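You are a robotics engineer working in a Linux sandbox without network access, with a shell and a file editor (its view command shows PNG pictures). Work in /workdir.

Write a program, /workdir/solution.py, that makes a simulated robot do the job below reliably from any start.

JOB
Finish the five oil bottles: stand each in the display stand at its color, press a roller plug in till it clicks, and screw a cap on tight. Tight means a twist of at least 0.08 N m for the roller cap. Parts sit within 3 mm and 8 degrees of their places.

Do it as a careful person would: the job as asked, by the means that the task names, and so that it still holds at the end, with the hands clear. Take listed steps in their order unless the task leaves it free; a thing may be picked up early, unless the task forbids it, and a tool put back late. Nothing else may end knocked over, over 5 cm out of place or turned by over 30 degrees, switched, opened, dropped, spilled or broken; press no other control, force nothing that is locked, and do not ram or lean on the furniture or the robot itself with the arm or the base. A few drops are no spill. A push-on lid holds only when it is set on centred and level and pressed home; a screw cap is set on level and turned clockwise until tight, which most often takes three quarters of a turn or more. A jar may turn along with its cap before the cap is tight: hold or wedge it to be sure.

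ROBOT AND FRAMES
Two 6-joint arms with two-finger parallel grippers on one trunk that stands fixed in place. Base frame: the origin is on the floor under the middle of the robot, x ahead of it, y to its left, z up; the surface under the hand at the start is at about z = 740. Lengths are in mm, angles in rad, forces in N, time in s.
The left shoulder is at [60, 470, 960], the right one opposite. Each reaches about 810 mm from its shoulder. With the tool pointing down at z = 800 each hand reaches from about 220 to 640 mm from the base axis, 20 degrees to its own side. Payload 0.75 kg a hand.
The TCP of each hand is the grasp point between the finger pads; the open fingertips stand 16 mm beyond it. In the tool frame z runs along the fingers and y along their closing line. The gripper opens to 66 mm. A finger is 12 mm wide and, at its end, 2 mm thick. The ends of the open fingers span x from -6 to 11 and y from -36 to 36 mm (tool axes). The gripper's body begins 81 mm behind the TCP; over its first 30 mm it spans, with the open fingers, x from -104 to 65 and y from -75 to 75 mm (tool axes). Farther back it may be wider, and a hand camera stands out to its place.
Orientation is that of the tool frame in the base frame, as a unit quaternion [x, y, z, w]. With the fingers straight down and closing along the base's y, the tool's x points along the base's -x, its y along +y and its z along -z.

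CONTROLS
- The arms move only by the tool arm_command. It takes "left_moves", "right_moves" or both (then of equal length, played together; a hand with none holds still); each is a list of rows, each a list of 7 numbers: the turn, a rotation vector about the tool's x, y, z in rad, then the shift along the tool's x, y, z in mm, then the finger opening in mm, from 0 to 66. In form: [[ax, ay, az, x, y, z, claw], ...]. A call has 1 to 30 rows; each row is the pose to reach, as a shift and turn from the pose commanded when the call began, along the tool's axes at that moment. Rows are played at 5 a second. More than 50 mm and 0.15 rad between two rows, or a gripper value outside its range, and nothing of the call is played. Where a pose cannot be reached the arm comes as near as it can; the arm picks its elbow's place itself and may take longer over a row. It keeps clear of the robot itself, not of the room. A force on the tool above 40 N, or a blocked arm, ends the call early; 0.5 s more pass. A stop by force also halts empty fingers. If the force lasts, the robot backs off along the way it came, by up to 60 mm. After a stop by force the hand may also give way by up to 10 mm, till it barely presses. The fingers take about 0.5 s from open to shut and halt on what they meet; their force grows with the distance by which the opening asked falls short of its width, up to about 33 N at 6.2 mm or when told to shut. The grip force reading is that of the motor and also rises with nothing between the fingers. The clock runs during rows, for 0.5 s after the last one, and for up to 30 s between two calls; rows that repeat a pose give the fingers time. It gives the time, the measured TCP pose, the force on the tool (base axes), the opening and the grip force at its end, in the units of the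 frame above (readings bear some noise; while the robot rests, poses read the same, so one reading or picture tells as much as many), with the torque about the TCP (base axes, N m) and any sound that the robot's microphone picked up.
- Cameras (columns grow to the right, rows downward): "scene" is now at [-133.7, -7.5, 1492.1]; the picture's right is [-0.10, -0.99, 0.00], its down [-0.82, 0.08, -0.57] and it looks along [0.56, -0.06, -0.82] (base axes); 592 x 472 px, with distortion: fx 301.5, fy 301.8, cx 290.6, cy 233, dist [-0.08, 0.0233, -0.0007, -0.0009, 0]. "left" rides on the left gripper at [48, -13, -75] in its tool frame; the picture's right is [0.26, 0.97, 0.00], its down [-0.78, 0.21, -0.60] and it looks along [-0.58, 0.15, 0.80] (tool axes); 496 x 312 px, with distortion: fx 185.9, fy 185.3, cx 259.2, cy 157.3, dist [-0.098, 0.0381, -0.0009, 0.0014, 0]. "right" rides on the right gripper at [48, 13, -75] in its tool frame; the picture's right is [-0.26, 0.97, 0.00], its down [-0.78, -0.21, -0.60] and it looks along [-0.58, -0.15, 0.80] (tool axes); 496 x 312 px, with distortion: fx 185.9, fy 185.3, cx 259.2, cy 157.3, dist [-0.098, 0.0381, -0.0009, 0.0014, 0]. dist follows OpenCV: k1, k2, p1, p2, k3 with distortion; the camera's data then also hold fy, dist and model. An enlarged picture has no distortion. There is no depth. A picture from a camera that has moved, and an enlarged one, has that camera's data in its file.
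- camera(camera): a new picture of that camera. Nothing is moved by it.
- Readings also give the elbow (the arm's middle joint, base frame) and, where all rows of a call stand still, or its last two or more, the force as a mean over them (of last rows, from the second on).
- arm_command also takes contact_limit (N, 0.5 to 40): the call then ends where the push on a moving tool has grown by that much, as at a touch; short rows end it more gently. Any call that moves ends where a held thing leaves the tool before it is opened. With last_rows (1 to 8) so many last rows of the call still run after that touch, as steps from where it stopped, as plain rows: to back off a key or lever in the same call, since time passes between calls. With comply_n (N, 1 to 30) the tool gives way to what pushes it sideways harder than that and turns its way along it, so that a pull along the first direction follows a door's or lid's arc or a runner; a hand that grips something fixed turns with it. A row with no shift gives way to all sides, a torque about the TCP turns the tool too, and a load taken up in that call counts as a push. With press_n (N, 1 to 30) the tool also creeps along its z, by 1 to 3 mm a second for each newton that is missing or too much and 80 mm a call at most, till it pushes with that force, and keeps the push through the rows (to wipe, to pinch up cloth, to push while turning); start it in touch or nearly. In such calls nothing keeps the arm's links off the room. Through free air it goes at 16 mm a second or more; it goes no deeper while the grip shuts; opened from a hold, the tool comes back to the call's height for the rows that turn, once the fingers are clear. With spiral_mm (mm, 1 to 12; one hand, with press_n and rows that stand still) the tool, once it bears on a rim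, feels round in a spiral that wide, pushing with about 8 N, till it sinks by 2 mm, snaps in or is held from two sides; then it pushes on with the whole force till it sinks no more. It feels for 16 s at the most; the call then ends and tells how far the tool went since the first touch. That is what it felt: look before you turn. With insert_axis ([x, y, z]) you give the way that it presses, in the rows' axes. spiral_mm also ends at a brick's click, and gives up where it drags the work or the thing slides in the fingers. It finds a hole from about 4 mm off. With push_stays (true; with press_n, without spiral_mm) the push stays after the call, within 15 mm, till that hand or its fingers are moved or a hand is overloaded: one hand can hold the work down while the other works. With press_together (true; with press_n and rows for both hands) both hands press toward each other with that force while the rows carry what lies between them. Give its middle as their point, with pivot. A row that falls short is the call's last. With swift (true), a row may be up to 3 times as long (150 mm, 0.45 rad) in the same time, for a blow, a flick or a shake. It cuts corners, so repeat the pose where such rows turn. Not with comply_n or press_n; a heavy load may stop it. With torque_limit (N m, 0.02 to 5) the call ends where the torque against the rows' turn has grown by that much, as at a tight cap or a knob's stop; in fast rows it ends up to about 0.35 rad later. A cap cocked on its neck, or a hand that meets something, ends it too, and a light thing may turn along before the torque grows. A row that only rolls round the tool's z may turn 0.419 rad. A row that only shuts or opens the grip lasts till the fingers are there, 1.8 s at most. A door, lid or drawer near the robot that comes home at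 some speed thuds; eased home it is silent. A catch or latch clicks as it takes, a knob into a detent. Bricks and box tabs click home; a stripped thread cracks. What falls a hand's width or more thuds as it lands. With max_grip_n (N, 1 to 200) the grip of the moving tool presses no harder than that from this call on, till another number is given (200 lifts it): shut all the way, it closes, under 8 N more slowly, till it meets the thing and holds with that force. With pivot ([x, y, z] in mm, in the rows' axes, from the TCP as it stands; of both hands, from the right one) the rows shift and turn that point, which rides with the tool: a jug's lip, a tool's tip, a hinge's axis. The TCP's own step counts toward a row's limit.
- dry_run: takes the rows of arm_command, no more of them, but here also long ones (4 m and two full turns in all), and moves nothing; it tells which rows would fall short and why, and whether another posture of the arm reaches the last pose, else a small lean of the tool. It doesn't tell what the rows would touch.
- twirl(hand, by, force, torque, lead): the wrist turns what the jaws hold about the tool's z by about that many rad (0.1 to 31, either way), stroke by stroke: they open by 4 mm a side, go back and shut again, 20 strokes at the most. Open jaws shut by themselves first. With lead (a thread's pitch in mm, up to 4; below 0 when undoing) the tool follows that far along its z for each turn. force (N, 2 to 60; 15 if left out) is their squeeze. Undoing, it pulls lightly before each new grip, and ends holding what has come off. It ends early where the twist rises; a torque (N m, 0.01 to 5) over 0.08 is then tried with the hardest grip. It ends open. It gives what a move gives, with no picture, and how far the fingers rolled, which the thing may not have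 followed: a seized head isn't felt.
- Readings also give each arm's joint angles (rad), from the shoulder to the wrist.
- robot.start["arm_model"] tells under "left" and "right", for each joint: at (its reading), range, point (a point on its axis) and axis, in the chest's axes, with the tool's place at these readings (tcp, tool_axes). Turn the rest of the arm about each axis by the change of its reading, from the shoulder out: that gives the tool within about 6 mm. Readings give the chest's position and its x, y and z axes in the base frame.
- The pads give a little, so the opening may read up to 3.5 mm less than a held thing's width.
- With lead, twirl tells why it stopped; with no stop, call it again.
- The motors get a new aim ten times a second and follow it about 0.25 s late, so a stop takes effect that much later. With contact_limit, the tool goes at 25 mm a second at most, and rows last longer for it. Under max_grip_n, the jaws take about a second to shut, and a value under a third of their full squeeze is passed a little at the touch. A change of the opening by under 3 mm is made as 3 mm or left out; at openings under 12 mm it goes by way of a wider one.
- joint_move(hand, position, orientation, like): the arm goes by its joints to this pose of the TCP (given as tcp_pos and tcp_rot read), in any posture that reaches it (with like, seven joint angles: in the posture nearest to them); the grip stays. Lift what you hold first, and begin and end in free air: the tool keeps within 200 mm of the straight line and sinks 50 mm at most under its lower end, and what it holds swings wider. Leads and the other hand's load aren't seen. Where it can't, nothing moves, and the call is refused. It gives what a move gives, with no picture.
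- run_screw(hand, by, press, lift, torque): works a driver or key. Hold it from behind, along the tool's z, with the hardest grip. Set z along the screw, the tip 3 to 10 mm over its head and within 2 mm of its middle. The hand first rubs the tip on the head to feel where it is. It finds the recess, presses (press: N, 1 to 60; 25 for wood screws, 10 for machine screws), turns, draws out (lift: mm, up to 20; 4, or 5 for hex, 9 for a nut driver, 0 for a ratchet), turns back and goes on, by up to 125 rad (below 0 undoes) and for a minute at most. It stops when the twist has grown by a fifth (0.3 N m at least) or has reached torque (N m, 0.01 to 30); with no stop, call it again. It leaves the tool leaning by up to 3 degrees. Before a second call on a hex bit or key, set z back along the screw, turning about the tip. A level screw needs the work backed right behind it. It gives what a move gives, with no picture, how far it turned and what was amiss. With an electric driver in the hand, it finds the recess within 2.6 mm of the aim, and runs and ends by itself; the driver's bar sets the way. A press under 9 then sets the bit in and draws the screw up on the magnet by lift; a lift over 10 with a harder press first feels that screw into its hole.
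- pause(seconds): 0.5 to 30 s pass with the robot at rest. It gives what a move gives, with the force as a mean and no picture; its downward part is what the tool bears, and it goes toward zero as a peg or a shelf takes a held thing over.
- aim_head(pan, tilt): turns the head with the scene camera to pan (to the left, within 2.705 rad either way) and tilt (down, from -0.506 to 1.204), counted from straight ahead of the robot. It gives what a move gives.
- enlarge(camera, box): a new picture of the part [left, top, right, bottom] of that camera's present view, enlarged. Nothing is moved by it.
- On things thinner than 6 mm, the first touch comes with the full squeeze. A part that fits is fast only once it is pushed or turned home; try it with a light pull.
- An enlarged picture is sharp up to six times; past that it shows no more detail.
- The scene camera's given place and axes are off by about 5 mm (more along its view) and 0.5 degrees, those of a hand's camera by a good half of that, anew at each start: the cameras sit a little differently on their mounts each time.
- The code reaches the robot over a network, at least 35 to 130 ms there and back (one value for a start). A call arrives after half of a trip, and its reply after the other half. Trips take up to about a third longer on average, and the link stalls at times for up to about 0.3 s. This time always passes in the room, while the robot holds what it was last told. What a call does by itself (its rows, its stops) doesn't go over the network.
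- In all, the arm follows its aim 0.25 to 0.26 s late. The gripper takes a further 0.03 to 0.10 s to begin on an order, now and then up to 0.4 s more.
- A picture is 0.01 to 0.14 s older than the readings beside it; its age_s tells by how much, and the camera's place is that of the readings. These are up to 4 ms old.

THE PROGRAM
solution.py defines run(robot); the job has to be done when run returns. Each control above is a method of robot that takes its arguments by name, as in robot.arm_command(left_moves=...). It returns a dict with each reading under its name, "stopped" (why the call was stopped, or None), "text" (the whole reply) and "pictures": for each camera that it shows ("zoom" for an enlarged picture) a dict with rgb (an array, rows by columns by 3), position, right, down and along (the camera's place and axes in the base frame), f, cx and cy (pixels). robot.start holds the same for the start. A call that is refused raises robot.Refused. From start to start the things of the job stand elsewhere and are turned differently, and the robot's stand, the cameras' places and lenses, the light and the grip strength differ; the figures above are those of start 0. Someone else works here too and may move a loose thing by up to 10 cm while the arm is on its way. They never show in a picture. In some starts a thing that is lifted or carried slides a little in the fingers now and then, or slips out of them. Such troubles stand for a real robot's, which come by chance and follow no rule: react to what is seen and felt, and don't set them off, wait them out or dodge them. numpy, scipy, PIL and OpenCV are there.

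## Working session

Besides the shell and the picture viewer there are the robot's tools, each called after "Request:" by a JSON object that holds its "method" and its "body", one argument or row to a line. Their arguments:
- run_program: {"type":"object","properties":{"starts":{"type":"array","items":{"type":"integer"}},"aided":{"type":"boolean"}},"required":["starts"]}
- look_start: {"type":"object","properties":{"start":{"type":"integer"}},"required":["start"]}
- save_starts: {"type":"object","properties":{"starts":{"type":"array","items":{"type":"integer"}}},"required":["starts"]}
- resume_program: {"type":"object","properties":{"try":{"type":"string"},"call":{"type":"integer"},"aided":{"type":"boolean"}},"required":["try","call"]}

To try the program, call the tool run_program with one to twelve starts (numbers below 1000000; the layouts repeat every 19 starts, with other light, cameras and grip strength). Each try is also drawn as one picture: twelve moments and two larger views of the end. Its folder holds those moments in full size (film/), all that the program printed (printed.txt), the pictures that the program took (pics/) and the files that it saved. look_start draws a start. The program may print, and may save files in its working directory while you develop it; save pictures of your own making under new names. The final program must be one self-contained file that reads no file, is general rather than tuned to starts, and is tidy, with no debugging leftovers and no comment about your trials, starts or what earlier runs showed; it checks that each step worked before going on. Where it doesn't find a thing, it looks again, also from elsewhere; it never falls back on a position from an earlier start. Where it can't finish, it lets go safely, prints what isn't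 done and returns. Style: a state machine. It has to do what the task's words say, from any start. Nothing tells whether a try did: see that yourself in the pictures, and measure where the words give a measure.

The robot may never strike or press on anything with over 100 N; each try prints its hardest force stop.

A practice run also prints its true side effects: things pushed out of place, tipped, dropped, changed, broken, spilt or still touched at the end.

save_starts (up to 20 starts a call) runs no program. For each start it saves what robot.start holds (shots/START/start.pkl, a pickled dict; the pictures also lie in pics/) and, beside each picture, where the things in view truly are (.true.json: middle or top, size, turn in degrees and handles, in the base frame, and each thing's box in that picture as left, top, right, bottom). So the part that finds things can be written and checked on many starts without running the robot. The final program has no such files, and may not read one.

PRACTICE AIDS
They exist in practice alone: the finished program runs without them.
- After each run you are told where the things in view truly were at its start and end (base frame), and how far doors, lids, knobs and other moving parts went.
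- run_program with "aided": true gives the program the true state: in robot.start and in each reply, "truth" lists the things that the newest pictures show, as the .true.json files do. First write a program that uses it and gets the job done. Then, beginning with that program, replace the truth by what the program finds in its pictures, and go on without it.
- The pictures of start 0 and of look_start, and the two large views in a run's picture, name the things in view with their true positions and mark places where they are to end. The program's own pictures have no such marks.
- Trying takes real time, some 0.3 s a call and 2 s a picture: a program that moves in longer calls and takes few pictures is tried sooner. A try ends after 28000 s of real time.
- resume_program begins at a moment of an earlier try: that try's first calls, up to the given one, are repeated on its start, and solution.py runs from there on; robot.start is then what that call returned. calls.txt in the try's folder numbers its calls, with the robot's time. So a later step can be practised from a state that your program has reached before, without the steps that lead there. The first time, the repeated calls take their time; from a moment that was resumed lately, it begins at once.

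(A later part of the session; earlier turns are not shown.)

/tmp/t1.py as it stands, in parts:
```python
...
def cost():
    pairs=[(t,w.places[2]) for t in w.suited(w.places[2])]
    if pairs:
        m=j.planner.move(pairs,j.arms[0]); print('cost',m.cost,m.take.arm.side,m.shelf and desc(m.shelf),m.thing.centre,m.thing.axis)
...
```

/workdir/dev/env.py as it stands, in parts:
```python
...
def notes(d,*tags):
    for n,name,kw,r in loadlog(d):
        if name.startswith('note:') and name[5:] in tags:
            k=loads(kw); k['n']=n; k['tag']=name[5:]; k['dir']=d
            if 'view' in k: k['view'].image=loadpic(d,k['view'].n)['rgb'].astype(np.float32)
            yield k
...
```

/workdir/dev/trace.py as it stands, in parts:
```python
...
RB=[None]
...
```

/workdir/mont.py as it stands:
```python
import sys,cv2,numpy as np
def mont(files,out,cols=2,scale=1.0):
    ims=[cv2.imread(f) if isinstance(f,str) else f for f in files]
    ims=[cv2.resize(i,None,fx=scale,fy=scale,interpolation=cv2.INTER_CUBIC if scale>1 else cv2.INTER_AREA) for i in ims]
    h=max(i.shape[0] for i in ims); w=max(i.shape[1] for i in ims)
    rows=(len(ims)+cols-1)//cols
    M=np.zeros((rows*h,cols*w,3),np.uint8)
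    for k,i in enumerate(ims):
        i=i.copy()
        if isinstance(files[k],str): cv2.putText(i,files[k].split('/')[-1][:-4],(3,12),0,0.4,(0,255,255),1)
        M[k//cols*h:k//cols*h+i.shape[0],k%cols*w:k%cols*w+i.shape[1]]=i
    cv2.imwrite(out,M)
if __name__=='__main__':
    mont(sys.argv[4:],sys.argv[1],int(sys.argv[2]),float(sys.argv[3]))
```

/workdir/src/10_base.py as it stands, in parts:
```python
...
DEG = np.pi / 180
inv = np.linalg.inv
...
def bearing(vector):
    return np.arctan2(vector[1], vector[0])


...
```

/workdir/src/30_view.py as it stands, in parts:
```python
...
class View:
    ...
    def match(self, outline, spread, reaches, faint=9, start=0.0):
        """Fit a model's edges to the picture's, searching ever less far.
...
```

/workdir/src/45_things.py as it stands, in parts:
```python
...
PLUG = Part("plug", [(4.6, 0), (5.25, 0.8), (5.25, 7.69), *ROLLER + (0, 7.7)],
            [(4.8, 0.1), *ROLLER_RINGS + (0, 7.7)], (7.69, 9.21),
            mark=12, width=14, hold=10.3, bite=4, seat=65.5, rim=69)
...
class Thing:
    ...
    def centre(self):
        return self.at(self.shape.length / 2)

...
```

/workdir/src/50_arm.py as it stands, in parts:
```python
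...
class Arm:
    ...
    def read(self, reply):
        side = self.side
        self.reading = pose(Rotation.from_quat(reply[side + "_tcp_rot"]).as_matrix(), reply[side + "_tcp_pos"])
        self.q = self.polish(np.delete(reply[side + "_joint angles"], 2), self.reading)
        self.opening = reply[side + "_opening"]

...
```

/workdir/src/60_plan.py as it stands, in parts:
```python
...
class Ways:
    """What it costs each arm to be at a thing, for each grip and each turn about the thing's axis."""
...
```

View /workdir/pics/show.png

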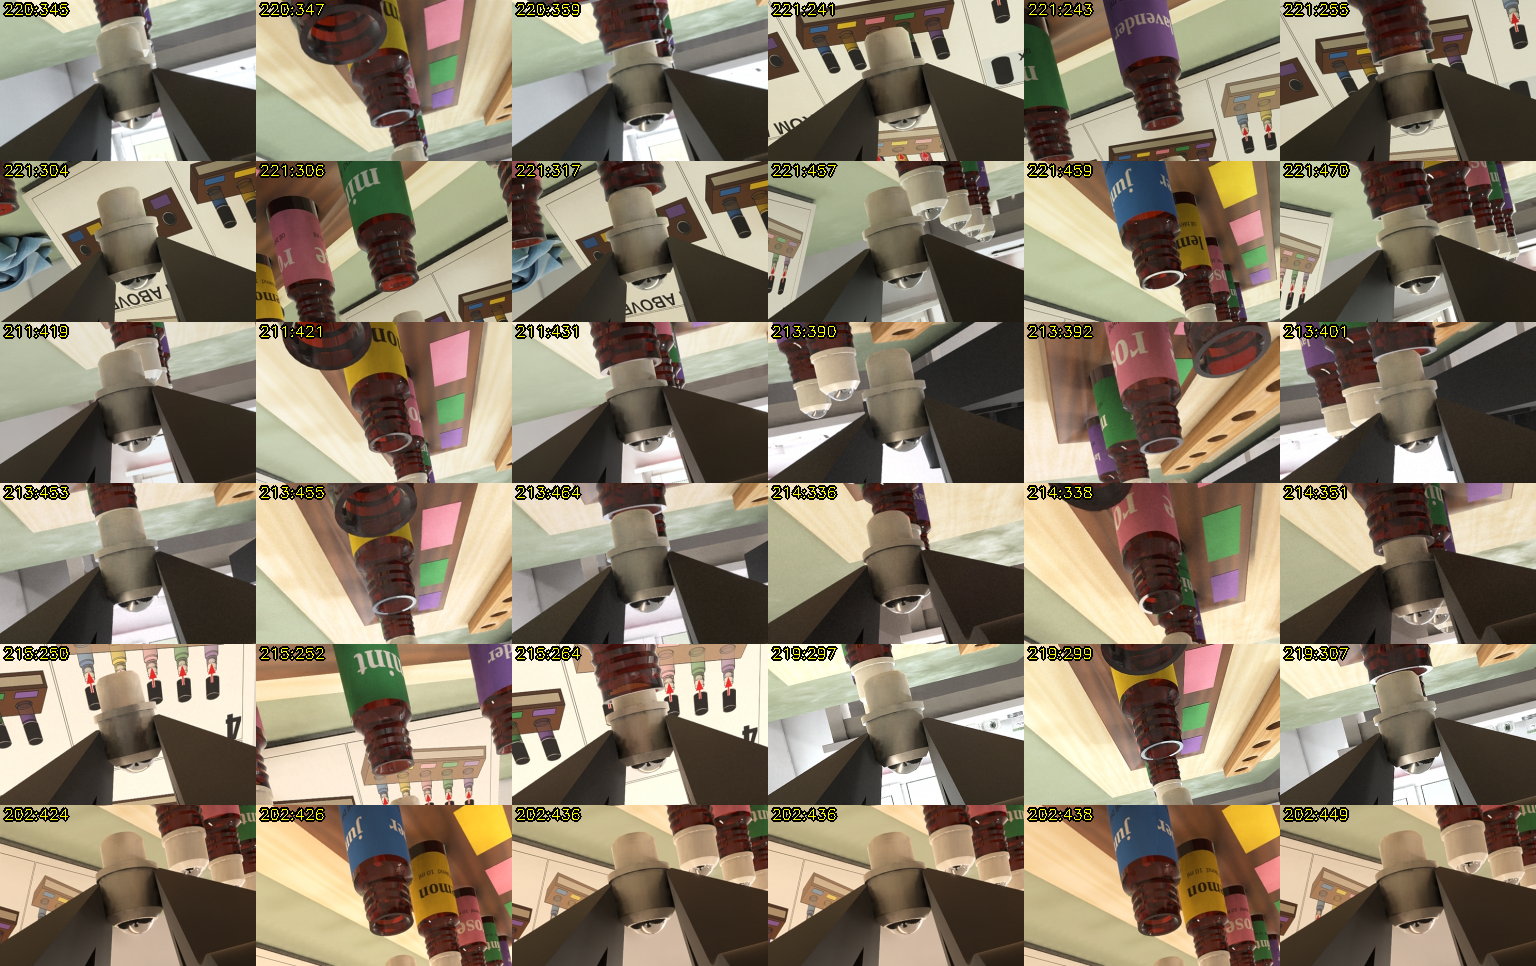

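```bash
cd /workdir && cat dev/trace.py; cat dev/t_stat.py; ls -d runs/0[34]* | sed 's/_start.*//' | uniq -c | tr '\n' ' '
```

```text
import pickle, time, traceback, io, base64, zlib
np.set_printoptions(precision=1,suppress=True,linewidth=220,floatmode='fixed')
OUT=open('out.txt','w')
RB=[None]
def P(*a): print('%4d'%RB[0].n,*a,file=OUT,flush=True)
_SH={'BODY':BODY,'BOTTLE':BOTTLE,'PLUG':PLUG,'CAP':CAP,'PLUGGED':PLUGGED,'CAPPED':CAPPED}
def shname(s): return [k for k,v in _SH.items() if v is s][0]
class Pk(pickle.Pickler):
    def persistent_id(self,o):
        if isinstance(o,Shape): return shname(o)
        if isinstance(o,type) and globals().get(o.__name__) is o and o is not Rotation: return o.__name__
        if o is RB[0]: return 'ROBOT'
class Up(pickle.Unpickler):
    def persistent_load(self,k): return RB[0] if k=='ROBOT' else globals()[k]
def dumps(o):
    f=io.BytesIO(); Pk(f).dump(o); return zlib.compress(f.getvalue())
def loads(b): return Up(io.BytesIO(zlib.decompress(b))).load()
View.__getstate__=lambda s:{k:v for k,v in vars(s).items() if k!='image'}
class Logged:
    def __init__(self, robot):
        self._r=robot; self.start=robot.start; self.Refused=robot.Refused; self.n=0; self.truth=[]; self.t=0; self.board=None
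        self._f=open('log.pkl','wb'); self._put('start',{},robot.start)
    def _put(self,name,kw,r):
        d={k:v for k,v in r.items() if k!='pictures'}
        d['pictures']={c:{k:v for k,v in p.items() if k!='rgb'} for c,p in r.get('pictures',{}).items()}
        pickle.dump((self.n,name,kw,d),self._f); self._f.flush()
    def note(self,tag,**kw):
        pickle.dump((self.n,'note:'+tag,dumps(kw),{}),self._f); self._f.flush()
    def __getattr__(self,name):
        def call(**kw):
            self.n+=1
            try: r=getattr(self._r,name)(**kw)
            except self.Refused as e:
                self._put(name,kw,{'refused':str(e)}); raise
            if r.get('pictures'): self.truth=r.get('truth',[])
            for t in r.get('truth',[])+self.start.get('truth',[]):
                if self.board is None and ('stand' in t['name'] or 'board' in t['name']): self.board=planar(t['centre'][0]-45*('stand' in t['name']),t['centre'][1],0,749)
            if self.board is not None and J[0] and J[0].bench and OFF[0] is None: OFF[0]=self.board@inv(J[0].bench.board)
            self.t=r.get('time_s',self.t)
            if name=='arm_command':
                x=' | '.join(l for l in r['text'].split('\n') if not l.startswith(('left_','right_','chest','head','time_s','truth','left joints','right joints','stops so far')))
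                if x.strip(): P('      !',x[:260])
            self._put(name,kw,r); return r
        return call
def err(shape,frame,gap=0):
    part={PLUGGED:BOTTLE,CAPPED:BOTTLE}.get(shape,shape); c=Thing(part,frame).centre
    ts=[t for t in RB[0].truth if t['name'].endswith(part.name)]
    if not ts or not J[0].bench or OFF[0] is None: return ''
    c=apply(OFF[0],c); t=min(ts,key=lambda t:norm(c-t['centre']))
    return 'err %s tilt %d/%.0f'%(c-t['centre'],t['tilt'],np.arccos(np.clip(frame[2,2],-1,1))/DEG)
J=[None]; OFF=[None]
def wrapm(cls,name,after,before=None):
    f=getattr(cls,name)
    def g(*a,**k):
        if before: before(*a,**k)
        r=f(*a,**k); after(r,*a,**k); return r
    g.__name__=name; setattr(cls,name,g)
wrapm(View,'__init__',lambda r,s,p:setattr(s,'n',RB[0].n if RB[0] else 0))
def desc(t): return '%s%s %d,%d%s %.2f%s'%(t.shape.name[0],'' if t.place is None else t.place,*t.centre[:2],'S' if t.axis[2]>.7 else 'U' if t.upright else 'L%d'%(bearing(t.axis)/DEG),t.score,'/%.1f'%t.heading if t.shape is CAP else '')
def _ob(w,v,near,*a): RB[0].note('observe',world=w,view=v,near=near); w._was={t:desc(t) for t in w.loose}
def _oa(r,w,v,near,*a):
    was=w._was; del w._was
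    P('   obs',*[('=' if t in was else '+')+desc(t)+';' for t in w.loose if was.get(t)!=desc(t)],*['-'+d+';' for t,d in was.items() if t not in w.loose])
def install():
    global refine,seek
    wrapm(World,'observe',_oa,_ob)
    wrapm(World,'examine',lambda r,w,v,p:P('   examine',p.index,'stage',p.stage,'gap %.1f'%p.gap,stack(w,p)),lambda w,v,p:RB[0].note('examine',world=w,view=v,index=p.index))
    def traced(f):
      def g(view,bench,shape,frame,spread,*a,**k):
        import sys
        F,fit=f(view,bench,shape,frame,spread,*a,**k); who=sys._getframe(1).f_code.co_name
        if who=='measure': who=sys._getframe(2).f_code.co_name
        if who in('grasp','check_load','seat'):
            RB[0].note(who,view=view,bench=bench,shape=shape,frame=frame,result=F,spread=spread,reach=2.5)
            P('   fit',who,'share %.2f/%d'%(fit.share,fit.matches),fit.values[:2]/DEG,(inv(frame)@F)[:3,3],err(shape,F))
        return F,fit
      return g
    refine=traced(refine)
    wrapm(Arm,'locate',lambda r,a,b:None if r else P('   no locate'),lambda a,b:RB[0].note('locate',arm=a,bench=b) if len(a.cal.sightings)<8 else None)
    wrapm(Bench,'follow',lambda r,b,v:P('   follow',*[to_twist(inv(o)@n)[[3,4,2]]*[1,1,57] for o,n in zip(vars(b).pop('_o'),(b.board,b.stand))]),lambda b,v:vars(b).update(_o=(b.board,b.stand)))
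    wrapm(Arm,'press',lambda r,a,*f:P('   press',r,'sank %s'%((a.tool-a._t0)[:3,3]),'steps',RB[0].n-a._n0-1),lambda a,*f:vars(a).update(_t0=a.tool,_n0=RB[0].n))
    wrapm(Arm,'line',lambda r,a,F,sp,*c:P('      line',(a.tool-F)[:3,3]) if sp<26 else None)
    wrapm(Arm,'lead',lambda r,a,q,h:vars(a).update(_lead=(q,np.clip(h,-1,1),r)))
    def lagnote(r,a,aims,*c,**k):
        if len(aims) and aims[-1] is a._lead[2]: RB[0].note('lag',side=a.side,goal=a._lead[0],heading=a._lead[1],aim=aims[-1],q=a.q,q0=a._q0,w=a.kin.weight(a.q),rows=len(aims),load=bool(a.load))
    wrapm(Arm,'play',lagnote,lambda a,*c,**k:vars(a).update(_q0=a.q))
    for name in [k for k in STATES if hasattr(Job,k)]:
        def mk(name,f):
            def g(j):
                RB[0].note('state',name=name,job=j,off=OFF[0]) if name not in('choose',) else None
                x=''
                if name in('approach','grasp'):
                    m=j.move; x='%s -> %s %s cost %.1f lean %.0f skew %.0f open %.0f'%(desc(m.thing),'shelf '+desc(m.shelf) if m.shelf else m.place.index,m.take.arm.side,m.cost,np.arccos(-m.take.frame[:3,2]@m.thing.axis)/DEG,np.arcsin(np.clip(m.take.frame[:3,1]@m.thing.axis,-1,1))/DEG,m.take.opening)
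                if name=='carry': x='opening %.1f'%j.arm.opening
                if name!='choose': P(name.upper(),'t%d'%RB[0].t,x)
                if STOP and STOP(j,name): return None
                try: r=f(j)
                except (Trouble,RB[0].Refused) as e: P('TROUBLE',e); raise
                if name=='prepare':
                    P('   board',j.bench.board[:3,3],[p.colour[0].round() for p in j.world.places])
                if name=='calibrate': [P('   cal',len(a.cal.sightings),a.cal.values[:6]/DEG,a.cal.values[9:15]) for a in j.arms]
                if name in('screw','tighten'): P('   by',j.arm.side,'lean %.0f cost %.1f open %.0f'%(np.arccos(-j.way.frame[2,2])/DEG,j.way.cost,j.way.opening))
                return r
            g.__name__=name; return g
        setattr(Job,name,mk(name,getattr(Job,name)))
def stack(w,p):
    if OFF[0] is None: return ''
    h=apply(OFF[0],w.bench.holes()[p.index]); ts={t['name'].split()[-1]:t for t in RB[0].truth if norm(h[:2]-t['centre'][:2])<15 or 'stand' in t['name']}
    return ' '.join('%s %s t%d'%(k,(np.array(t['centre'])-(0 if k=='stand' else h*[1,1,0])),t['tilt']) for k,t in ts.items())+(' rel %d'%((ts['cap']['yaw']-ts['bottle']['yaw']+180)%360-180) if 'cap' in ts and 'bottle' in ts else '')
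STATES='prepare calibrate survey search choose approach grasp carry shelve insert check press_home screw tighten review recover finish'.split()
STOP=None; RESUME=None
def run(robot):
    RB[0]=robot=Logged(robot); install(); t0=time.process_time()
    try:
        if RESUME:
            d=loads(base64.b64decode(RESUME)); j=J[0]=d['job']; OFF[0]=d['off']
            j.prepare=getattr(j,d['name']); st=j.prepare
            def first():
                del j.prepare; return st
            j.prepare=first; j.run()
        else:
            J[0]=Job(robot); J[0].run()
    except Exception: P(traceback.format_exc()); raise
    P('END',[p.stage for p in J[0].world.places],'t%d cpu %d'%(robot.t,time.process_time()-t0))
import sys,re,collections
import numpy as np
att=collections.defaultdict(list); first=collections.defaultdict(list); rel=[]; fol=[]; nol=collections.Counter(); pr=[]
for d in sys.argv[1:]:
    L=[re.sub(' +',' ',l.strip()) for l in open(d+'/out.txt')]
    part=None; st=None; k=0; r0={}; r1={}; new=False
    for l in L:
        m=re.match(r'\d+ ([A-Z_]+) t\d+ ?(.?)',l)
        if m:
            if st=='INSERT': att[part].append(k)
            st=m.group(1); k=0
            if st=='GRASP': part=m.group(2); new=True
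        if 'no locate' in l: nol[st]+=1
        if 'fit check_load' in l:
            k+=1
            v=[float(x) for x in re.findall(r'-?\d+\.\d+',l)]
            first[part,new].append((v[:6],d[-2:]+':'+l.split()[0])); new=False
        m=re.search(r'examine (\d) stage (\d).* rel (-?\d+)',l)
        if m: r0.setdefault(m.group(1),int(m.group(3))); r1[m.group(1)]=int(m.group(3))
        if 'follow' in l: fol.append([float(x) for x in re.findall(r'-?\d+\.\d+',l)])
        m=re.search(r'press (\w+) .*steps (\d+)',l)
        if m: pr.append(st[0]+m.group(1)[0]+m.group(2))
    print(d,'rel',[(r1[k]-r0[k]+180)%360-180 for k in sorted(r0)],*pr); pr=[]
for p in att: print(p,sorted(collections.Counter(att[p]).items()))
np.set_printoptions(precision=2,suppress=True)
for p in sorted(first):
    a=np.array([v for v,_ in first[p]]); print(p,len(a),'share min %.2f'%a[:,0].min(),'mean',a[:,1:].mean(0),'sd',a[:,1:].std(0),'max',abs(a[:,1:]).max(0),[first[p][i][1] for i in abs(a[:,[2,3,5]]).argmax(0)])
print('follow max',abs(np.array(fol)).max(0),dict(nol))
      2 runs/030      10 runs/031       1 runs/032       1 runs/033      12 runs/034       8 runs/035      12 runs/036       1 runs/037      10 runs/038       1 runs/039       1 runs/040       1 runs/041       1 runs/042       1 runs/043      12 runs/044      12 runs/045 
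```

```bash
cd /workdir && cat > dev/t_head.py <<'E'
import sys,re,pickle,collections
import numpy as np
from scipy.spatial.transform import Rotation as R
rows=[]
for d in sys.argv[1:]:
    rot={}
    f=open(d+'/log.pkl','rb')
    while True:
        try: n,name,kw,r=pickle.load(f)
        except Exception: break
        if name=='arm_command' and 'left_tcp_rot' in r:
            side='left' if 'left_moves' in kw else 'right'
            rot[n]=(side,R.from_quat(r[side+'_tcp_rot']).as_matrix()[:,2])
    part=st=None; cur=None
    for l in open(d+'/out.txt'):
        l=re.sub(' +',' ',l.strip())
        m=re.match(r'(\d+) ([A-Z_]+) t\d+ ?(.?)',l)
        if m:
            st=m.group(2)
            if st=='GRASP': part=m.group(3); place=l.split('->')[1].split()[0]
            if st=='INSERT':
                n=max(k for k in rot if k<=int(m.group(1))); side,z=rot[n]
                cur=dict(id=d[5:].replace('start','')+':'+m.group(1),part=part,place=place,side=side[0],head=np.degrees(np.arctan2(z[1],z[0])),lean=np.degrees(np.arccos(-z[2])),seat=[],load=[],press=[],after=None); rows.append(cur)
        v=[float(x) for x in re.findall(r'-?\d+\.\d+',l)]
        if st=='INSERT' and 'fit seat' in l: cur['seat'].append(v)
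        if st=='INSERT' and 'fit check_load' in l: cur['load'].append(v)
        if st=='INSERT' and ' press ' in l: cur['press'].append(l.split()[2][0]+l.split()[-1]+str(v))
        if st=='CHECK' and cur and cur['after'] is None and 'examine' in l: cur['after']=int(l.split()[4])
for p in 'pc':
    rs=[r for r in rows if r['part']==p and r['seat']]
    for lo,hi in((0,30),(30,55),(55,70),(70,80),(80,100),(100,181)):
        for a,b in((0,42),(42,53),(53,58),(58,90)):
            s=[r for r in rs if lo<=abs(r['head'])<hi and a<=r['lean']<b]
            if s: print(p,lo,hi,'lean',a,b,'n',len(s),'multi',sum(len(r['seat'])>1 for r in s),'notdone',sum(r['after']!=(3 if p=='p' else 4) for r in s),'share %.2f min %.2f'%(np.mean([r['seat'][0][0] for r in s]),min(r['seat'][0][0] for r in s)))
for r in rows:
    if r['part']=='p' and (len(r['seat'])>1 or r['after']!=3): print(r['id'],r['place'],r['side'],'h%.0f l%.0f'%(r['head'],r['lean']),len(r['seat']),*r['press'],r['after'])
E
python3 dev/t_head.py runs/036_start* runs/037_start* runs/044_start*
```

```text
p 0 30 lean 0 42 n 18 multi 1 notdone 2 share 0.63 min 0.52
p 0 30 lean 42 53 n 28 multi 1 notdone 3 share 0.68 min 0.53
p 0 30 lean 53 58 n 24 multi 0 notdone 1 share 0.72 min 0.60
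p 0 30 lean 58 90 n 10 multi 0 notdone 0 share 0.75 min 0.68
p 30 55 lean 0 42 n 5 multi 2 notdone 0 share 0.65 min 0.62
p 30 55 lean 42 53 n 1 multi 0 notdone 0 share 0.74 min 0.74
p 30 55 lean 58 90 n 1 multi 0 notdone 0 share 0.80 min 0.80
p 55 70 lean 42 53 n 3 multi 1 notdone 0 share 0.69 min 0.65
p 70 80 lean 42 53 n 4 multi 0 notdone 0 share 0.66 min 0.59
p 70 80 lean 53 58 n 2 multi 1 notdone 0 share 0.72 min 0.71
p 80 100 lean 42 53 n 11 multi 1 notdone 2 share 0.61 min 0.56
p 80 100 lean 53 58 n 4 multi 2 notdone 2 share 0.64 min 0.59
p 80 100 lean 58 90 n 3 multi 2 notdone 2 share 0.59 min 0.53
p 100 181 lean 53 58 n 1 multi 1 notdone 0 share 0.76 min 0.76
p 100 181 lean 58 90 n 5 multi 4 notdone 1 share 0.68 min 0.48
c 0 30 lean 0 42 n 19 multi 0 notdone 0 share 0.64 min 0.51
c 0 30 lean 42 53 n 52 multi 0 notdone 0 share 0.69 min 0.50
c 0 30 lean 53 58 n 16 multi 0 notdone 0 share 0.71 min 0.61
c 0 30 lean 58 90 n 8 multi 0 notdone 0 share 0.67 min 0.62
c 30 55 lean 0 42 n 7 multi 0 notdone 0 share 0.65 min 0.59
c 55 70 lean 42 53 n 9 multi 0 notdone 0 share 0.64 min 0.52
c 70 80 lean 42 53 n 2 multi 0 notdone 0 share 0.65 min 0.61
c 80 100 lean 53 58 n 4 multi 0 notdone 0 share 0.65 min 0.60
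c 80 100 lean 58 90 n 3 multi 0 notdone 0 share 0.65 min 0.60
c 100 181 lean 53 58 n 2 multi 0 notdone 0 share 0.63 min 0.57
036_85:271 2 r h123 l59 2 F4[0.3, 0.5, -0.1] T4[-1.8, -1.0, -6.8] 3
036_85:327 1 r h104 l59 8 F4[0.2, 0.1, -0.6] F4[0.3, 0.5, 0.1] F4[0.4, 0.7, -0.1] F4[0.2, 0.1, -0.1] F4[-0.1, -0.0, -0.1] F4[0.1, 0.6, -0.1] F4[0.1, -0.1, -0.1] F4[0.3, 0.5, -0.3] None
036_85:455 1 r h124 l58 6 F4[0.0, 0.1, -0.2] F4[0.0, -0.1, -0.2] F4[-0.2, 0.7, -0.3] F4[-0.1, 0.1, -0.3] F4[2.4, 1.2, 1.9] T4[-1.2, -1.3, -7.4] 3
036_85:563 0 r h104 l59 2 F4[-0.2, 0.6, -0.2] T6[-0.4, -0.6, -7.5] 3
036_87:220 3 r h42 l31 2 F4[-0.6, 1.0, 0.1] T6[-0.5, 0.1, -6.4] 3
036_87:322 1 r h89 l62 1 F7[0.5, -0.9, -4.1] 2
036_87:381 0 r h-0 l50 1 F7[-0.7, 0.1, -5.9] 2
036_89:299 4 r h29 l52 2 F4[0.5, -1.0, -0.6] T3[0.3, 0.1, -4.1] 3
036_90:181 3 r h68 l50 2 F4[-0.2, 0.2, -0.5] T3[-0.8, -1.4, -7.0] 3
036_90:278 1 r h80 l64 2 F4[-0.3, 0.7, 0.0] F7[0.1, 1.1, -2.7] 2
036_90:355 0 r h70 l54 2 F4[-0.3, 0.6, 0.0] T7[-0.5, -0.7, -8.1] 3
036_91:225 3 r h-0 l34 2 F4[1.7, -1.0, -0.5] F7[-0.3, -0.1, -5.0] 2
036_92:214 3 r h36 l31 2 F4[1.9, 0.0, -0.3] T6[-0.2, -0.0, -6.4] 3
036_93:372 1 r h87 l58 2 F4[-1.5, 1.4, -0.6] T5[-1.2, -1.0, -7.3] 3
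036_96:360 4 r h23 l57 1 F7[0.3, -0.7, -5.6] 2
044_103:279 1 r h92 l63 2 F4[-0.0, 0.1, -0.3] T7[-0.2, -0.1, -8.0] 3
044_116:286 3 r h-0 l52 1 F7[-0.1, -0.0, -4.0] 2
044_116:457 0 r h90 l57 1 F4[-0.5, -0.0, -1.6] 2
044_118:321 2 r h119 l57 3 F4[-0.7, -0.2, -0.7] F4[-0.1, -0.4, -0.1] T5[-0.4, -1.1, -6.6] 3
044_118:395 1 r h98 l56 5 F4[-0.7, -0.3, -0.5] F4[-0.2, -1.4, 0.0] F4[-0.4, -0.4, -0.4] F4[0.0, -1.0, -0.2] F7[-0.1, -1.2, -4.7] 2
044_118:517 0 r h89 l50 2 F4[-0.5, -0.0, -0.7] F7[-0.7, 0.5, -4.1] 2
044_119:289 2 r h90 l53 1 F7[0.1, -0.7, -3.8] 2
044_129:260 4 r h19 l34 1 F7[0.2, 0.4, -4.5] 2
044_129:356 1 r h2 l53 1 F7[0.3, 1.0, -4.1] 2
```

```bash
cd /workdir && cat dev/env.py; sed -n 1,25p dev/t_replay.py; cat src/20_kin.py; grep -n -A4 "def penalty" src/10_base.py
```

```text
import glob,sys,os
sys.path.insert(0,'/workdir'); sys.path.insert(0,'/workdir/dev')
from lib0 import loadlog,loadpic,picmap
from mont import mont
import pickle,json
for f in sorted(glob.glob('/workdir/src/*.py')): exec(compile(open(f).read(),f,'exec'))
np.set_printoptions(precision=2,suppress=True,linewidth=220)
def Tof(r,h): return pose(Rotation.from_quat(r[h+'_tcp_rot']).as_matrix(),r[h+'_tcp_pos'])
def series(d,h='right'):
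    lg=loadlog(d); st=lg[0][3]; kin=Kinematics(st['arm_model'][h],st['chest position']); c=Tof(st,h); out=[]
    class A: pass
    a=A(); a.kin=kin
    for n,name,kw,r in lg:
        if 'refused' in r: continue
        if name=='joint_move' and kw['hand']==h: c=pose(Rotation.from_quat(kw['orientation']).as_matrix(),kw['position'])
        elif name=='arm_command' and h+'_moves' in kw: c=c@to_pose(np.array(kw[h+'_moves'][-1]))
        else: continue
        q=Arm.polish(a,np.delete(r[h+'_joint angles'],2),Tof(r,h))
        if r['stopped']: c=Tof(r,h)
        out.append(dict(n=n,name=name,kw=kw,r=r,c=c,q=q,a=kin.nearest(c,q),T=Tof(r,h)))
    return kin,out
def draw(view,bench,things,im=None,col=(0,255,0),k=1):
    if im is None: im=cv2.resize(view.image[...,::-1].astype(np.uint8),None,fx=k,fy=k,interpolation=cv2.INTER_CUBIC)
    for t in things:
        for p in visible_edges(view,bench,t.shape,t.frame,max(.7,3/k/view.scale(t.centre)))[1]:
            p=np.rint((p+.5)*k-.5).astype(int); im[p[1],p[0]]=col
    return im
def truething(t):
    sh=[s for s in PARTS if t['name'].endswith(s.name)]
    if not sh: return None
    sh=sh[0]; c=np.array(t['centre'],float)
    o=Thing(sh,lying(sh,c,(t['yaw']+(90 if sh is BOTTLE else -90))*DEG) if t['tilt']>45 else pose(None,c-UP*sh.length/2)); o.name=t['name']; return o
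def survey_data(d):
    lg=loadlog(d); T={}
    for n,name,kw,r in lg:
        for t in r.get('truth',[]): T[(t['name'],tuple(np.round(np.array(t['centre'])/8)))]=t
    c=[t['centre'] for t in T.values() if 'board' in t['name']][0]
    things=[x for x in map(truething,T.values()) if x]
    zs=[View(loadpic(d,n)) for n,name,kw,r in lg if name=='enlarge']
    full=[View(loadpic(d,n)) for n,name,kw,r in lg if name=='camera' and kw['camera']=='scene'][0]
    return Bench(planar(c[0],c[1],0,749)),things,full,zs
exec(open('/workdir/dev/trace.py').read().replace("open('out.txt','w')","sys.stdout"))
def notes(d,*tags):
    for n,name,kw,r in loadlog(d):
        if name.startswith('note:') and name[5:] in tags:
            k=loads(kw); k['n']=n; k['tag']=name[5:]; k['dir']=d
            if 'view' in k: k['view'].image=loadpic(d,k['view'].n)['rgb'].astype(np.float32)
            yield k
def label(im,s):
    cv2.putText(im,s,(3,16),0,.55,(0,0,0),3); cv2.putText(im,s,(3,16),0,.55,(0,255,255),1); return im
def truths(d):
    lg=loadlog(d); off=[k['off'] for k in notes(d,'state') if k['off'] is not None][0]
    out={}
    for n,name,kw,r in lg:
        if r.get('pictures'):
            out[n]=[t for t in map(truething,r.get('truth',[])) if t]
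            for t in out[n]: t.frame=inv(off)@t.frame
    return out
Place.clicked=True
# t_replay.py tracedir picdir side whole zoom : observe on pictures of an untraced run
exec(open('/workdir/dev/env.py').read())
def pic(d,n):
    f=glob.glob(d+'/pics/%03d_*.png'%n)[0]; p=json.load(open(f[:-4]+'.json')); p['rgb']=cv2.imread(f)[:,:,::-1].copy(); return p
class Fake:
    def __init__(s,d): s.d=d; s.q=[]; s.n=0; s.truth=[]
    def camera(s,camera): return {'pictures':{camera:pic(s.d,s.q.pop(0))}}
    def enlarge(s,camera,box): return {'pictures':{'zoom':pic(s.d,s.q.pop(0))}}
def setup(tr,d,name,nth):
    RB[0]=Fake(d); return [k for k in notes(tr,'state') if k['name']==name][nth]['job']
def handview(j,arm,whole,zoom):
    v=View(pic(RB[0].d,whole)); arm.q=arm.kin.solve(v.given@inv(arm.cal.nominal_mount))[0]; arm.opening=66; arm.load=None; arm.cal.play=np.zeros(6)
    RB[0].q=[whole,zoom]; ok=arm.locate(j.bench); v=arm.picture(np.array([400,0,750.]),100)
    return ok,v,v.on_plane(v.size/2,755)


# -------------------------------------------------------------- kinematics

class Kinematics:
    """Waist, shoulder, elbow and a spherical wrist."""

    UPPER_ARM = np.array([60.0, 0.0, 300.0])
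    FOREARM = 300.0
    HAND = 199.5

    def __init__(self, model, chest):
        self.shoulder = np.add(chest, model["point"][1])
        self.sense = np.sign(model["axis"][0][2])
        self.low, self.high = np.delete(np.array(model["range"]), 2, 0).T

    def chain(self, q):
        """The tool's pose, and a point and the axis of each joint."""
        waist = turn(2, self.sense * q[0])
        upper = waist @ turn(1, q[1])
        fore = upper @ turn(1, q[2])
        rolled = fore @ turn(2, self.sense * q[3])
        tool = rolled @ turn(1, q[4]) @ turn(2, self.sense * q[5])
        elbow = self.shoulder + upper @ self.UPPER_ARM
        wrist = elbow + fore[:, 2] * self.FOREARM
        points = np.array([self.shoulder, self.shoulder, elbow, wrist, wrist, wrist])
        axes = np.array([UP * self.sense, waist[:, 1], waist[:, 1],
                         fore[:, 2] * self.sense, rolled[:, 1], tool[:, 2] * self.sense])
        return pose(tool, wrist + tool[:, 2] * self.HAND), points, axes

    def forward(self, q):
        return self.chain(q)[0]

    def levers(self, q, point):
        """Joint torques in N m for each newton of a force at the point."""
        _, points, axes = self.chain(q)
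        return np.cross(axes, point - points) / 1000

    def weight(self, q):
        """Joint torques in N m from the arm's own weight."""
        tool, points, axes = self.chain(q)
        links = ((1, 8.8, 0.3 * points[1] + 0.7 * points[2]), (2, 6.9, (points[2] + points[3]) / 2),
                 (5, 8.8, points[3] + 90 * tool[:3, 2]))
        return sum(-load * np.cross(axes, centre - points)[:, 2] * (np.arange(6) <= last)
                   for last, load, centre in links) / 1000

    def solve(self, frames):
        """The joint angles for each pose, with the wrist bent down, and the reach left over."""
        wrist = frames[..., :3, 3] - self.HAND * frames[..., :3, 2] - self.shoulder
        upper, span = norm(self.UPPER_ARM), norm(wrist, axis=-1)
        bend = np.arccos(np.clip((span ** 2 - upper ** 2 - self.FOREARM ** 2) / (2 * upper * self.FOREARM), -1, 1))
        crank = np.arctan2(self.UPPER_ARM[0], self.UPPER_ARM[2])
        waist = np.arctan2(wrist[..., 1], wrist[..., 0])
        shoulder = (np.arccos(wrist[..., 2] / span) - crank
                    - np.arctan2(self.FOREARM * np.sin(bend), upper + self.FOREARM * np.cos(bend)))
        elbow = bend + crank
        rest = np.swapaxes(turn(2, waist) @ turn(1, shoulder + elbow), -1, -2) @ frames[..., :3, :3]
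        roll = np.arctan2(rest[..., 1, 2], rest[..., 0, 2])
        pitch = np.arccos(np.clip(rest[..., 2, 2], -1, 1))
        spin = np.arctan2(rest[..., 2, 1], -rest[..., 2, 0])
        q = np.stack([self.sense * waist, shoulder, elbow, self.sense * roll, pitch, self.sense * spin], -1)
        return q, upper + self.FOREARM - span

    def strain(self, q, reach):
        """The cost of postures near full stretch, a straight wrist or the end of a joint's range."""
        slack = np.minimum(q - self.low, self.high - q).min(-1)
        cost = (penalty(reach, 50, 16) + penalty(slack, 0.25, 0.08) + penalty(q[..., 2], 2.5, 2.8)
                + penalty(abs(q[..., 3]), 1.4, 1.9) + penalty(q[..., 4], 0.55, 0.3))
        return np.where((reach > 8) & (slack > 0.03) & (q[..., 4] > 0.2), cost, np.inf)
112:def penalty(values, easy, hard):
113-    """A cost that sets in at the easy value and has grown to one at the hard value."""
114-    return np.maximum((values - easy) / (hard - easy), 0) ** 3
```

```bash
cd /workdir && cat > dev/t_spin.py <<'E'
exec(open('/workdir/dev/env.py').read())
class F: n=0; truth=[]
RB[0]=F()
for d in sys.argv[1:]:
    for k in notes(d,'state'):
        j=k['job']
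        if k['name']=='insert' and j.arm.load.shape is PLUG and abs(bearing(j.way.frame[:3,2]))>65*DEG:
            w=Ways(j.world,j.arms,j.goal,inv(j.arm.load.frame)[None])
            h=np.array([bearing(f[:3,2]) for f in w.frames[0]])/DEG; o=[i for i in np.argsort(h) if -25<h[i]<130]
            print(d[-3:],k['n'],j.place.index,j.goal.centre[:2].round(),'l%d'%(np.arccos(-j.way.frame[2,2])/DEG),'h0 %d:'%h[o[0]],*['%.2f'%min(c,9) for c in w.cost[1,0,o]],'| L %.2f h%d'%(w.cost[0,0].min(),h[w.cost[0,0].argmin()]))
E
python3 dev/t_spin.py runs/044_start*
```

```text
102 329 1 [ 488.0 -156.0] l51 h0 -19: 0.10 0.10 0.11 0.47 3.68 9.00 9.00 3.39 0.41 0.10 0.10 0.10 0.10 0.10 0.10 | L inf h0
102 373 0 [ 488.0 -203.0] l51 h0 -19: 0.10 0.10 0.27 1.87 9.00 9.00 9.00 2.05 0.29 0.10 0.10 0.10 0.10 0.10 0.10 | L inf h0
103 279 1 [ 539.0 -148.0] l61 h0 -20: 0.13 0.14 0.37 1.99 8.74 9.00 9.00 5.58 1.22 0.25 0.13 0.13 0.13 0.37 9.00 9.00 | L inf h0
103 339 0 [ 540.0 -196.0] l50 h0 -19: 0.09 0.09 0.10 0.64 6.37 9.00 3.46 0.33 0.09 0.09 0.09 0.09 0.09 0.10 1.30 | L inf h0
110 396 0 [ 433.0 -147.0] l51 h0 -19: 0.09 0.09 0.10 0.37 2.34 9.00 9.00 9.00 1.89 0.25 0.10 0.09 0.09 0.09 0.09 | L 0.54 h-39
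116 408 1 [ 441.0 -161.0] l56 h0 -20: 0.11 0.11 0.19 1.00 4.67 9.00 9.00 9.00 3.94 0.81 0.16 0.11 0.11 0.11 0.11 0.11 | L 0.79 h-40
116 457 0 [ 441.0 -208.0] l56 h0 -20: 0.11 0.13 0.57 2.78 9.00 9.00 9.00 9.00 2.64 0.53 0.13 0.11 0.11 0.11 0.11 0.11 | L inf h0
117 357 0 [ 445.0 -139.0] l51 h0 -19: 0.10 0.10 0.10 0.34 2.29 9.00 9.00 8.54 1.46 0.21 0.10 0.10 0.10 0.10 0.10 | L 0.33 h-39
118 321 2 [ 393.0 -108.0] l57 h0 -19: 0.12 0.12 0.12 0.30 1.58 6.51 9.00 9.00 9.00 3.95 1.40 1.48 0.68 0.26 0.12 | L 0.12 h-29
118 395 1 [ 392.0 -155.0] l56 h0 -19: 0.11 0.11 0.15 0.72 3.38 9.00 9.00 9.00 8.77 2.38 0.47 0.13 0.11 0.11 0.11 | L 0.14 h-29
118 517 0 [ 392.0 -202.0] l51 h0 -19: 0.09 0.09 0.14 0.83 4.34 9.00 9.00 9.00 2.88 0.51 0.11 0.09 0.09 0.09 0.09 | L 1.14 h-59
119 289 2 [ 435.0 -167.0] l51 h0 -19: 0.10 0.10 0.10 0.45 2.96 9.00 9.00 9.00 1.97 0.32 0.10 0.10 0.10 0.10 0.10 | L 0.82 h-49
119 351 1 [ 434.0 -214.0] l50 h0 -19: 0.09 0.09 0.19 1.31 6.94 9.00 9.00 5.64 1.09 0.18 0.09 0.09 0.09 0.09 0.09 | L inf h0
119 395 0 [ 433.0 -261.0] l51 h0 -19: 0.10 0.14 0.85 4.41 9.00 9.00 9.00 3.28 0.63 0.12 0.10 0.10 0.10 0.10 0.10 | L inf h0
129 420 0 [ 448.0 -149.0] l50 h0 -19: 0.09 0.09 0.09 0.28 1.92 9.00 9.00 9.00 1.51 0.18 0.09 0.09 0.09 0.09 0.09 | L 0.47 h-49
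```

```bash
cd /workdir && cat dev/mkresume.py; ls dev; sed -n 100,178p src/40_board.py; sed -n 1,144p src/45_things.py | grep -v '^$' | sed -n 1,125p
```

```text
# mkresume.py dir state nth [extra.py] : builds solution.py that resumes at that state
exec(open('/workdir/dev/env.py').read())
L=[(n,kw) for n,name,kw,r in loadlog(sys.argv[1]) if name=='note:state' and loads(kw)['name']==sys.argv[2]]
n,b=[x for x in L if x[0]>=int(sys.argv[3])][0]
os.system('./build.sh ""')
open('solution.py','a').write('RESUME=%r\n'%base64.b64encode(b)+(open(sys.argv[4]).read() if len(sys.argv)>4 else ''))
print('call',n,len(b))
a_loc.py
b_bundle.py
c_err.py
cal1.py
caldata.py
e1.py
e10.py
e11.py
e12.py
e13.py
e2.py
e3.py
e4.py
e5.py
e6.py
e7.py
e8.py
e9.py
ed.py
env.py
exp.py
kin0.py
lib0.py
log.py
mkresume.py
t_calls.py
t_cand.py
t_cand2.py
t_depth.py
t_err.py
t_ex.py
t_ex2.py
t_ex3.py
t_exerr.py
t_files.py
t_find.py
t_fit.py
t_follow.py
t_head.py
t_hue.py
t_lag.py
t_lag2.py
t_moved.py
t_multi.py
t_noise.py
t_noise2.py
t_noise3.py
t_obs.py
t_oor.py
t_pics.py
t_plan.py
t_prof.py
t_replay.py
t_rows.py
t_seek.py
t_show.py
t_spin.py
t_stat.py
trace.py
track0.py
x_fresh.py
x_torque.py
        return None if board is None else cls(board)

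    def follow(self, view):
        """Allow for the board or the stand having been shoved."""
        def moved(old, edges, least, most):
            edges = edges[~self.screens(apply(old, edges[:, :3]), view.pose[:3, 3])]
            new = slide(view, edges, old, grid(*[np.arange(-most, most + 1, 4)] * 2, np.arange(-9, 10) * DEG))
            return old if new is None or norm(apply(new - old, edges[:, :3]), axis=1).mean() < least else new

        self.board, self.stand = moved(self.board, BOARD_EDGES, 2.5, 36), moved(self.stand, STAND_EDGES, 3.5, 104)

    def blocks(self):
        return (self.stand, STAND), (self.board, BOTTLE_RACK), (self.board, PLUG_RACK)

    def surroundings(self):
        return (np.eye(4), ROBOT_PLATE), (self.board @ LEAFLET_FOOT, LEAFLET), (self.board, TOWEL), (self.board, WALL)

    def holes(self):
        return apply(self.stand, STAND.holes)

    def floor(self, point):
        """Height of the board or the table under a point."""
        over = BOARD.distance(apply(inv(self.board), point) * [1, 1, 0]) <= 0
        return self.board[2, 3] + np.where(over, 0, BOARD.low[2])

    def above_floor(self, points):
        """Distance from points to the board or the table."""
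        local = apply(inv(self.board), points)
        return np.minimum(BOARD.distance(local), local[..., 2] - BOARD.low[2])

    def screens(self, points, eye):
        return screened(self.blocks() + self.surroundings()[:1], points, eye)

    def moved_stand(self, values):
        return self.stand @ planar(*values[6:])

    def fit(self, view, guess, spread, reaches=(7, 5, 3, 2, 2)):
        """Match the outline: six values move the camera from the guess, three more move the stand."""
        edges = np.r_[BOARD_EDGES, STAND_EDGES]
        on_stand = np.arange(len(edges))[:, None] >= len(BOARD_EDGES)

        def seen(x, points):
            back = inv(guess @ to_pose(x))
            return np.where(on_stand, apply(back @ self.moved_stand(x), points), apply(back @ self.board, points))

        def outline(x):
            camera = guess @ to_pose(x)
            points = seen(x, edges[:, :3])
            tangents = seen(x, edges[:, :3] + edges[:, 3:6]) - points
            pixels, normals = view.trace(points, tangents)
            side_shows = (points * np.cross(tangents, camera[2, :3])).sum(1) * edges[:, 6] < 0
            keep = (points[:, 2] > 15) & view.shows(pixels) & ~side_shows
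            keep &= ~self.screens(apply(camera, points), camera[:3, 3])
            return normals[keep], lambda values: view.lens(seen(values, edges[:, :3])[keep])

        return view.match(outline, block_diag(spread, self.SLIDE), reaches)

    def camera_information(self, fit):
        """What a fit tells of the camera, wherever the stand may have slid."""
        camera, both, stand = fit.information[:6, :6], fit.information[:6, 6:], fit.information[6:, 6:]
        return camera - both @ np.linalg.solve(stand + inv(self.SLIDE), both.T)

    def guesses(self, view, span, pivot):
        """Camera poses, turned by up to span, under which the outline best meets the picture's edges."""
        edges = np.r_[BOARD_EDGES, STAND_EDGES][::2]
        relative, centre = inv(view.pose) @ self.board, pivot * UP
        points = apply(relative, edges[:, :3])
        pixels, normals = view.trace(points, edges[:, 3:6] @ relative[:3, :3].T)
        keep = (points[:, 2] > 15) & view.shows(pixels)
        field, wanted, local = view.grain(1.5), doubled(normals[keep]), points[keep] - centre
        steps = np.linspace(-span, span, 27)
        turns = grid(steps, steps, steps[1::2])
        matrices = Rotation.from_rotvec(turns).as_matrix()
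        score = np.concatenate([(view.lookup(field, view.lens(local @ batch + centre)) * wanted).sum((1, 2))
                                for batch in np.array_split(matrices, 20)])
        for _ in range(6):
            best = score.argmax()
            yield view.pose @ about(centre, matrices[best])
            score[norm(turns - turns[best], axis=1) < span / 3.5] = -np.inf
# ------------------------------------------------------ bottles, plugs, caps
class Shape:
    """A solid of revolution about z, which starts at its lower end."""
    def __init__(self, profile, rings, cuts=(), joint=np.inf):
        self.joint = joint
        self.radii, self.heights = np.array(profile, float).T
        self.rings = np.array(rings, float)
        self.radius, self.length = self.radii.max(), self.heights[-1]
        levels = np.unique(np.r_[self.heights, cuts, np.arange(0, self.length, 4)])
        self.skin = (spokes(20)[:, None] * self.girth(levels)[:, None] + levels[:, None] * UP).reshape(-1, 3)
        self.pieces = [(self.skin[:, 2] >= low) & (self.skin[:, 2] <= high)
                       for low, high in zip((0, *cuts), (*cuts, self.length))]
    def girth(self, heights):
        return np.interp(heights, self.heights, self.radii, 0, 0)
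    def outline(self, eye, step):
        """Points and tangents of the edges that show from an eye."""
        heights = np.arange(step / 2, self.length, step)
        radii, slope = self.girth(heights), (self.girth(heights + 0.01) - self.girth(heights)) / 0.01
        cosine = (radii + slope * (eye[2] - heights)) / max(norm(eye[:2]), 1e-6)
        graze = np.arctan2(eye[1], eye[0]) + np.arccos(np.clip(cosine, -1, 1)) * [[1], [-1]]
        outward = turn(2, graze)[..., 0]
        sides = np.c_[outward * radii[:, None] + heights[:, None] * UP, outward * slope[:, None] + UP]
        rows = [sides[:, (abs(cosine) < 1) & (abs(slope) < 2)].reshape(-1, 6)]
        for radius, height in self.rings:
            turns = turn(2, np.arange(0, 2 * np.pi, step / radius))
            rows.append(np.c_[turns[..., 0] * radius + height * UP, turns[..., 1]])
        rows = np.concatenate(rows)
        sight = rows[:, :3] + unit(eye - rows[:, :3]) * np.geomspace(0.6, self.length, 14)[:, None, None]
        covered = (norm(sight[..., :2], axis=2) < self.girth(sight[..., 2]) - 0.06).any(0)
        return rows[~covered, :3], unit(rows[~covered, 3:])
class Part(Shape):
    """A shape that is handled.
    mark: height of its most telling spot; width: where it is gripped; hold: the lowest height that the
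    fingers may cover; bite: how far they reach past the axis; seat and rim: heights over the floor of the
    stand's hole at which it comes to rest, and which it must clear on its way there.
    """
    def __init__(self, name, profile, rings, cuts, mark, width, hold, bite, seat, rim):
        super().__init__(profile, rings, cuts)
        self.name, self.mark, self.width = name, mark, width
        self.hold, self.bite, self.seat, self.rim = hold, bite, seat, rim
LABEL = (24.0, 52.2)
GLASS, GLASS_RINGS = [(9.3, 0), (10, 1), (10, 54)], [(9.6, 0.1), (10, LABEL[0]), (10, LABEL[1])]
NECK = [(7.4, 57.3), (7.5, 65), (7.2, 66), (7.2, 68.99)]
ROLLER = np.array([(7.45, 0), (7.45, 1.5), (6.95, 1.51), (6.95, 10.5), (5.3, 12.4),
                   (4.6, 12.41), (3.4, 14.2), (1.8, 15.2), (0.3, 15.6)])
ROLLER_RINGS = ROLLER[[0, 1, 3, 4]]
SLEEVE, SLEEVE_RINGS = np.array([(10.6, 0), (10.6, 31), (9.8, 32)]), np.array([(10.6, 0), (10.3, 31.7)])
BOTTLE = Part("bottle", GLASS + NECK, GLASS_RINGS + [(7.1, 69)], LABEL + (57.3,),
              mark=38, width=20, hold=36, bite=7, seat=0, rim=18.5)
PLUG = Part("plug", [(4.6, 0), (5.25, 0.8), (5.25, 7.69), *ROLLER + (0, 7.7)],
            [(4.8, 0.1), *ROLLER_RINGS + (0, 7.7)], (7.69, 9.21),
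            mark=12, width=14, hold=10.3, bite=4, seat=65.5, rim=69)
CAP = Part("cap", SLEEVE, SLEEVE_RINGS, (), mark=16, width=21.2, hold=17, bite=7, seat=62, rim=84.6)
PARTS = (BOTTLE, PLUG, CAP)
BODY = Shape(GLASS, GLASS_RINGS)
PLUGGED = Shape([*GLASS, *NECK, *ROLLER + (0, 69)], [*GLASS_RINGS, *ROLLER_RINGS + (0, 69)], joint=69)
CAPPED = Shape([*GLASS, (8, 56.49), *SLEEVE + (0, 56.5)], [*GLASS_RINGS, *SLEEVE_RINGS + (0, 56.5)], joint=56.5)
class Thing:
    """A bottle, plug or cap and what is known of it."""
    def __init__(self, shape, frame):
        self.shape, self.frame = shape, frame
        self.score = 0.0
        self.place = None       # of a bottle: the index of its colour
        self.heading = 0.0      # of a cap: how surely its axis points to the closed end
    @property
    def axis(self):
        return self.frame[:3, 2]
    @property
    def centre(self):
        return self.at(self.shape.length / 2)
    @property
    def upright(self):
        return abs(self.axis[2]) > 0.7
    def at(self, height):
        return self.frame[:3, 3] + np.multiply.outer(height, self.axis)
    def distance(self, points):
        local = apply(inv(self.frame), points)
        half = self.shape.length / 2
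        excess = np.stack([norm(local[..., :2], axis=-1) - self.shape.radius, abs(local[..., 2] - half) - half], -1)
        return norm(np.maximum(excess, 0), axis=-1) + np.minimum(excess.max(-1), 0)
    def overlaps(self, other):
        """Whether two things are too close for both to be there."""
        return other.distance(self.centre) < 2 or other.distance(apply(self.frame, self.shape.skin)).min() < -3
def lying(shape, centre, yaw):
    """The frame of a thing on its side; its x points down."""
    rotation = turn(2, yaw) @ turn(1, np.pi / 2)
    return pose(rotation, centre - rotation[:, 2] * shape.length / 2)
def visible_edges(view, bench, shape, frame, step):
    """The edge points of a thing that show: in its own frame, as pixels, their normals, and their share."""
    eye = view.pose[:3, 3]
    points, tangents = shape.outline(apply(inv(frame), eye), step)
    relative = inv(view.pose) @ frame
    pixels, normals = view.trace(apply(relative, points), tangents @ relative[:3, :3].T)
    keep = view.shows(pixels) & ~bench.screens(apply(frame, points), eye)
    return points[keep], pixels[keep], normals[keep], keep.mean()
def refine(view, bench, shape, frame, spread, gap=0.0, thorough=True):
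    """Fit a thing's pose to a picture; if thorough, also starting from poses round about.
    spread is that of two turns (in degrees) and three shifts in its own frame, and of the gap at its joint.
    """
    middle = pose(None, UP * shape.length / 2)
    def moved(x):
        return frame @ middle @ to_pose(np.insert(x, 2, 0)) @ inv(middle)
    def outline(x):
        points, _, normals, _ = visible_edges(view, bench, shape, moved(x), shape.radius / 10)
        rise = (points[:, 2:] >= shape.joint) * UP
        return normals, lambda values: view.project(apply(moved(values), points + (gap + values[5]) * rise))
    scale = view.scale(frame[:3, 3])
    reaches = np.geomspace(max(2.5 * scale, 3), max(0.6 * scale, 2), 5)
    spread = np.diag(np.multiply(spread, [DEG, DEG, 1, 1, 1, 1]) ** 2)
    steps = 2.7 * turn(2, np.arange(6 * thorough) * np.pi / 3)[..., 0] @ view.pose[:3, :3].T @ frame[:3, :3]
    fits = [view.match(outline, spread, reaches, faint=6, start=np.r_[0, 0, step, 0]) for step in [np.zeros(3), *steps]]
    fit = max(fits, key=lambda fit: fit.share + 0.03 * (fit is fits[0]))
    return moved(fit.values), fit
```

```bash
cd /workdir && cut -c1-220 dev/x_fresh.py; sed -n 385,400p runs/045_start217/calls.txt | tr '\n' ';'
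```

```text
_run0=Job.run
def _run1(j):
    r=j.robot.pause(seconds=0.5)
    for a in j.arms: a.read(r); a.adrift=True; a.parked=False; a.commanded=a.reading; a.claw=float(min(a.opening,66))
    j.arm=j.arms[1]; j.prepare=j.review; j.reviews=-1; _run0(j)
Job.run=_run1
STOP=lambda j,name: name=='approach' and j.move.thing.shape is CAP
385 831.9 s arm_command;386 834.4 s arm_command;387 839.8 s arm_command;388 840.0 s camera;389 840.2 s enlarge;390 849.1 s arm_command;391 849.2 s camera;392 849.5 s enlarge;393 851.2 s enlarge;394 859.6 s arm_command;395 861.4 s arm_command;396 861.5 s enlarge;397 866.2 s enlarge;398 867.4 s enlarge;399 868.8 s enlarge;400 871.6 s enlarge;
```

Request:
{"method": "save_starts", "body": {
  "starts": [217]
}}

```text
shots/217: start.pkl, pics/000_scene.true.json, pics/000_right.true.json, pics/000_left.true.json
```

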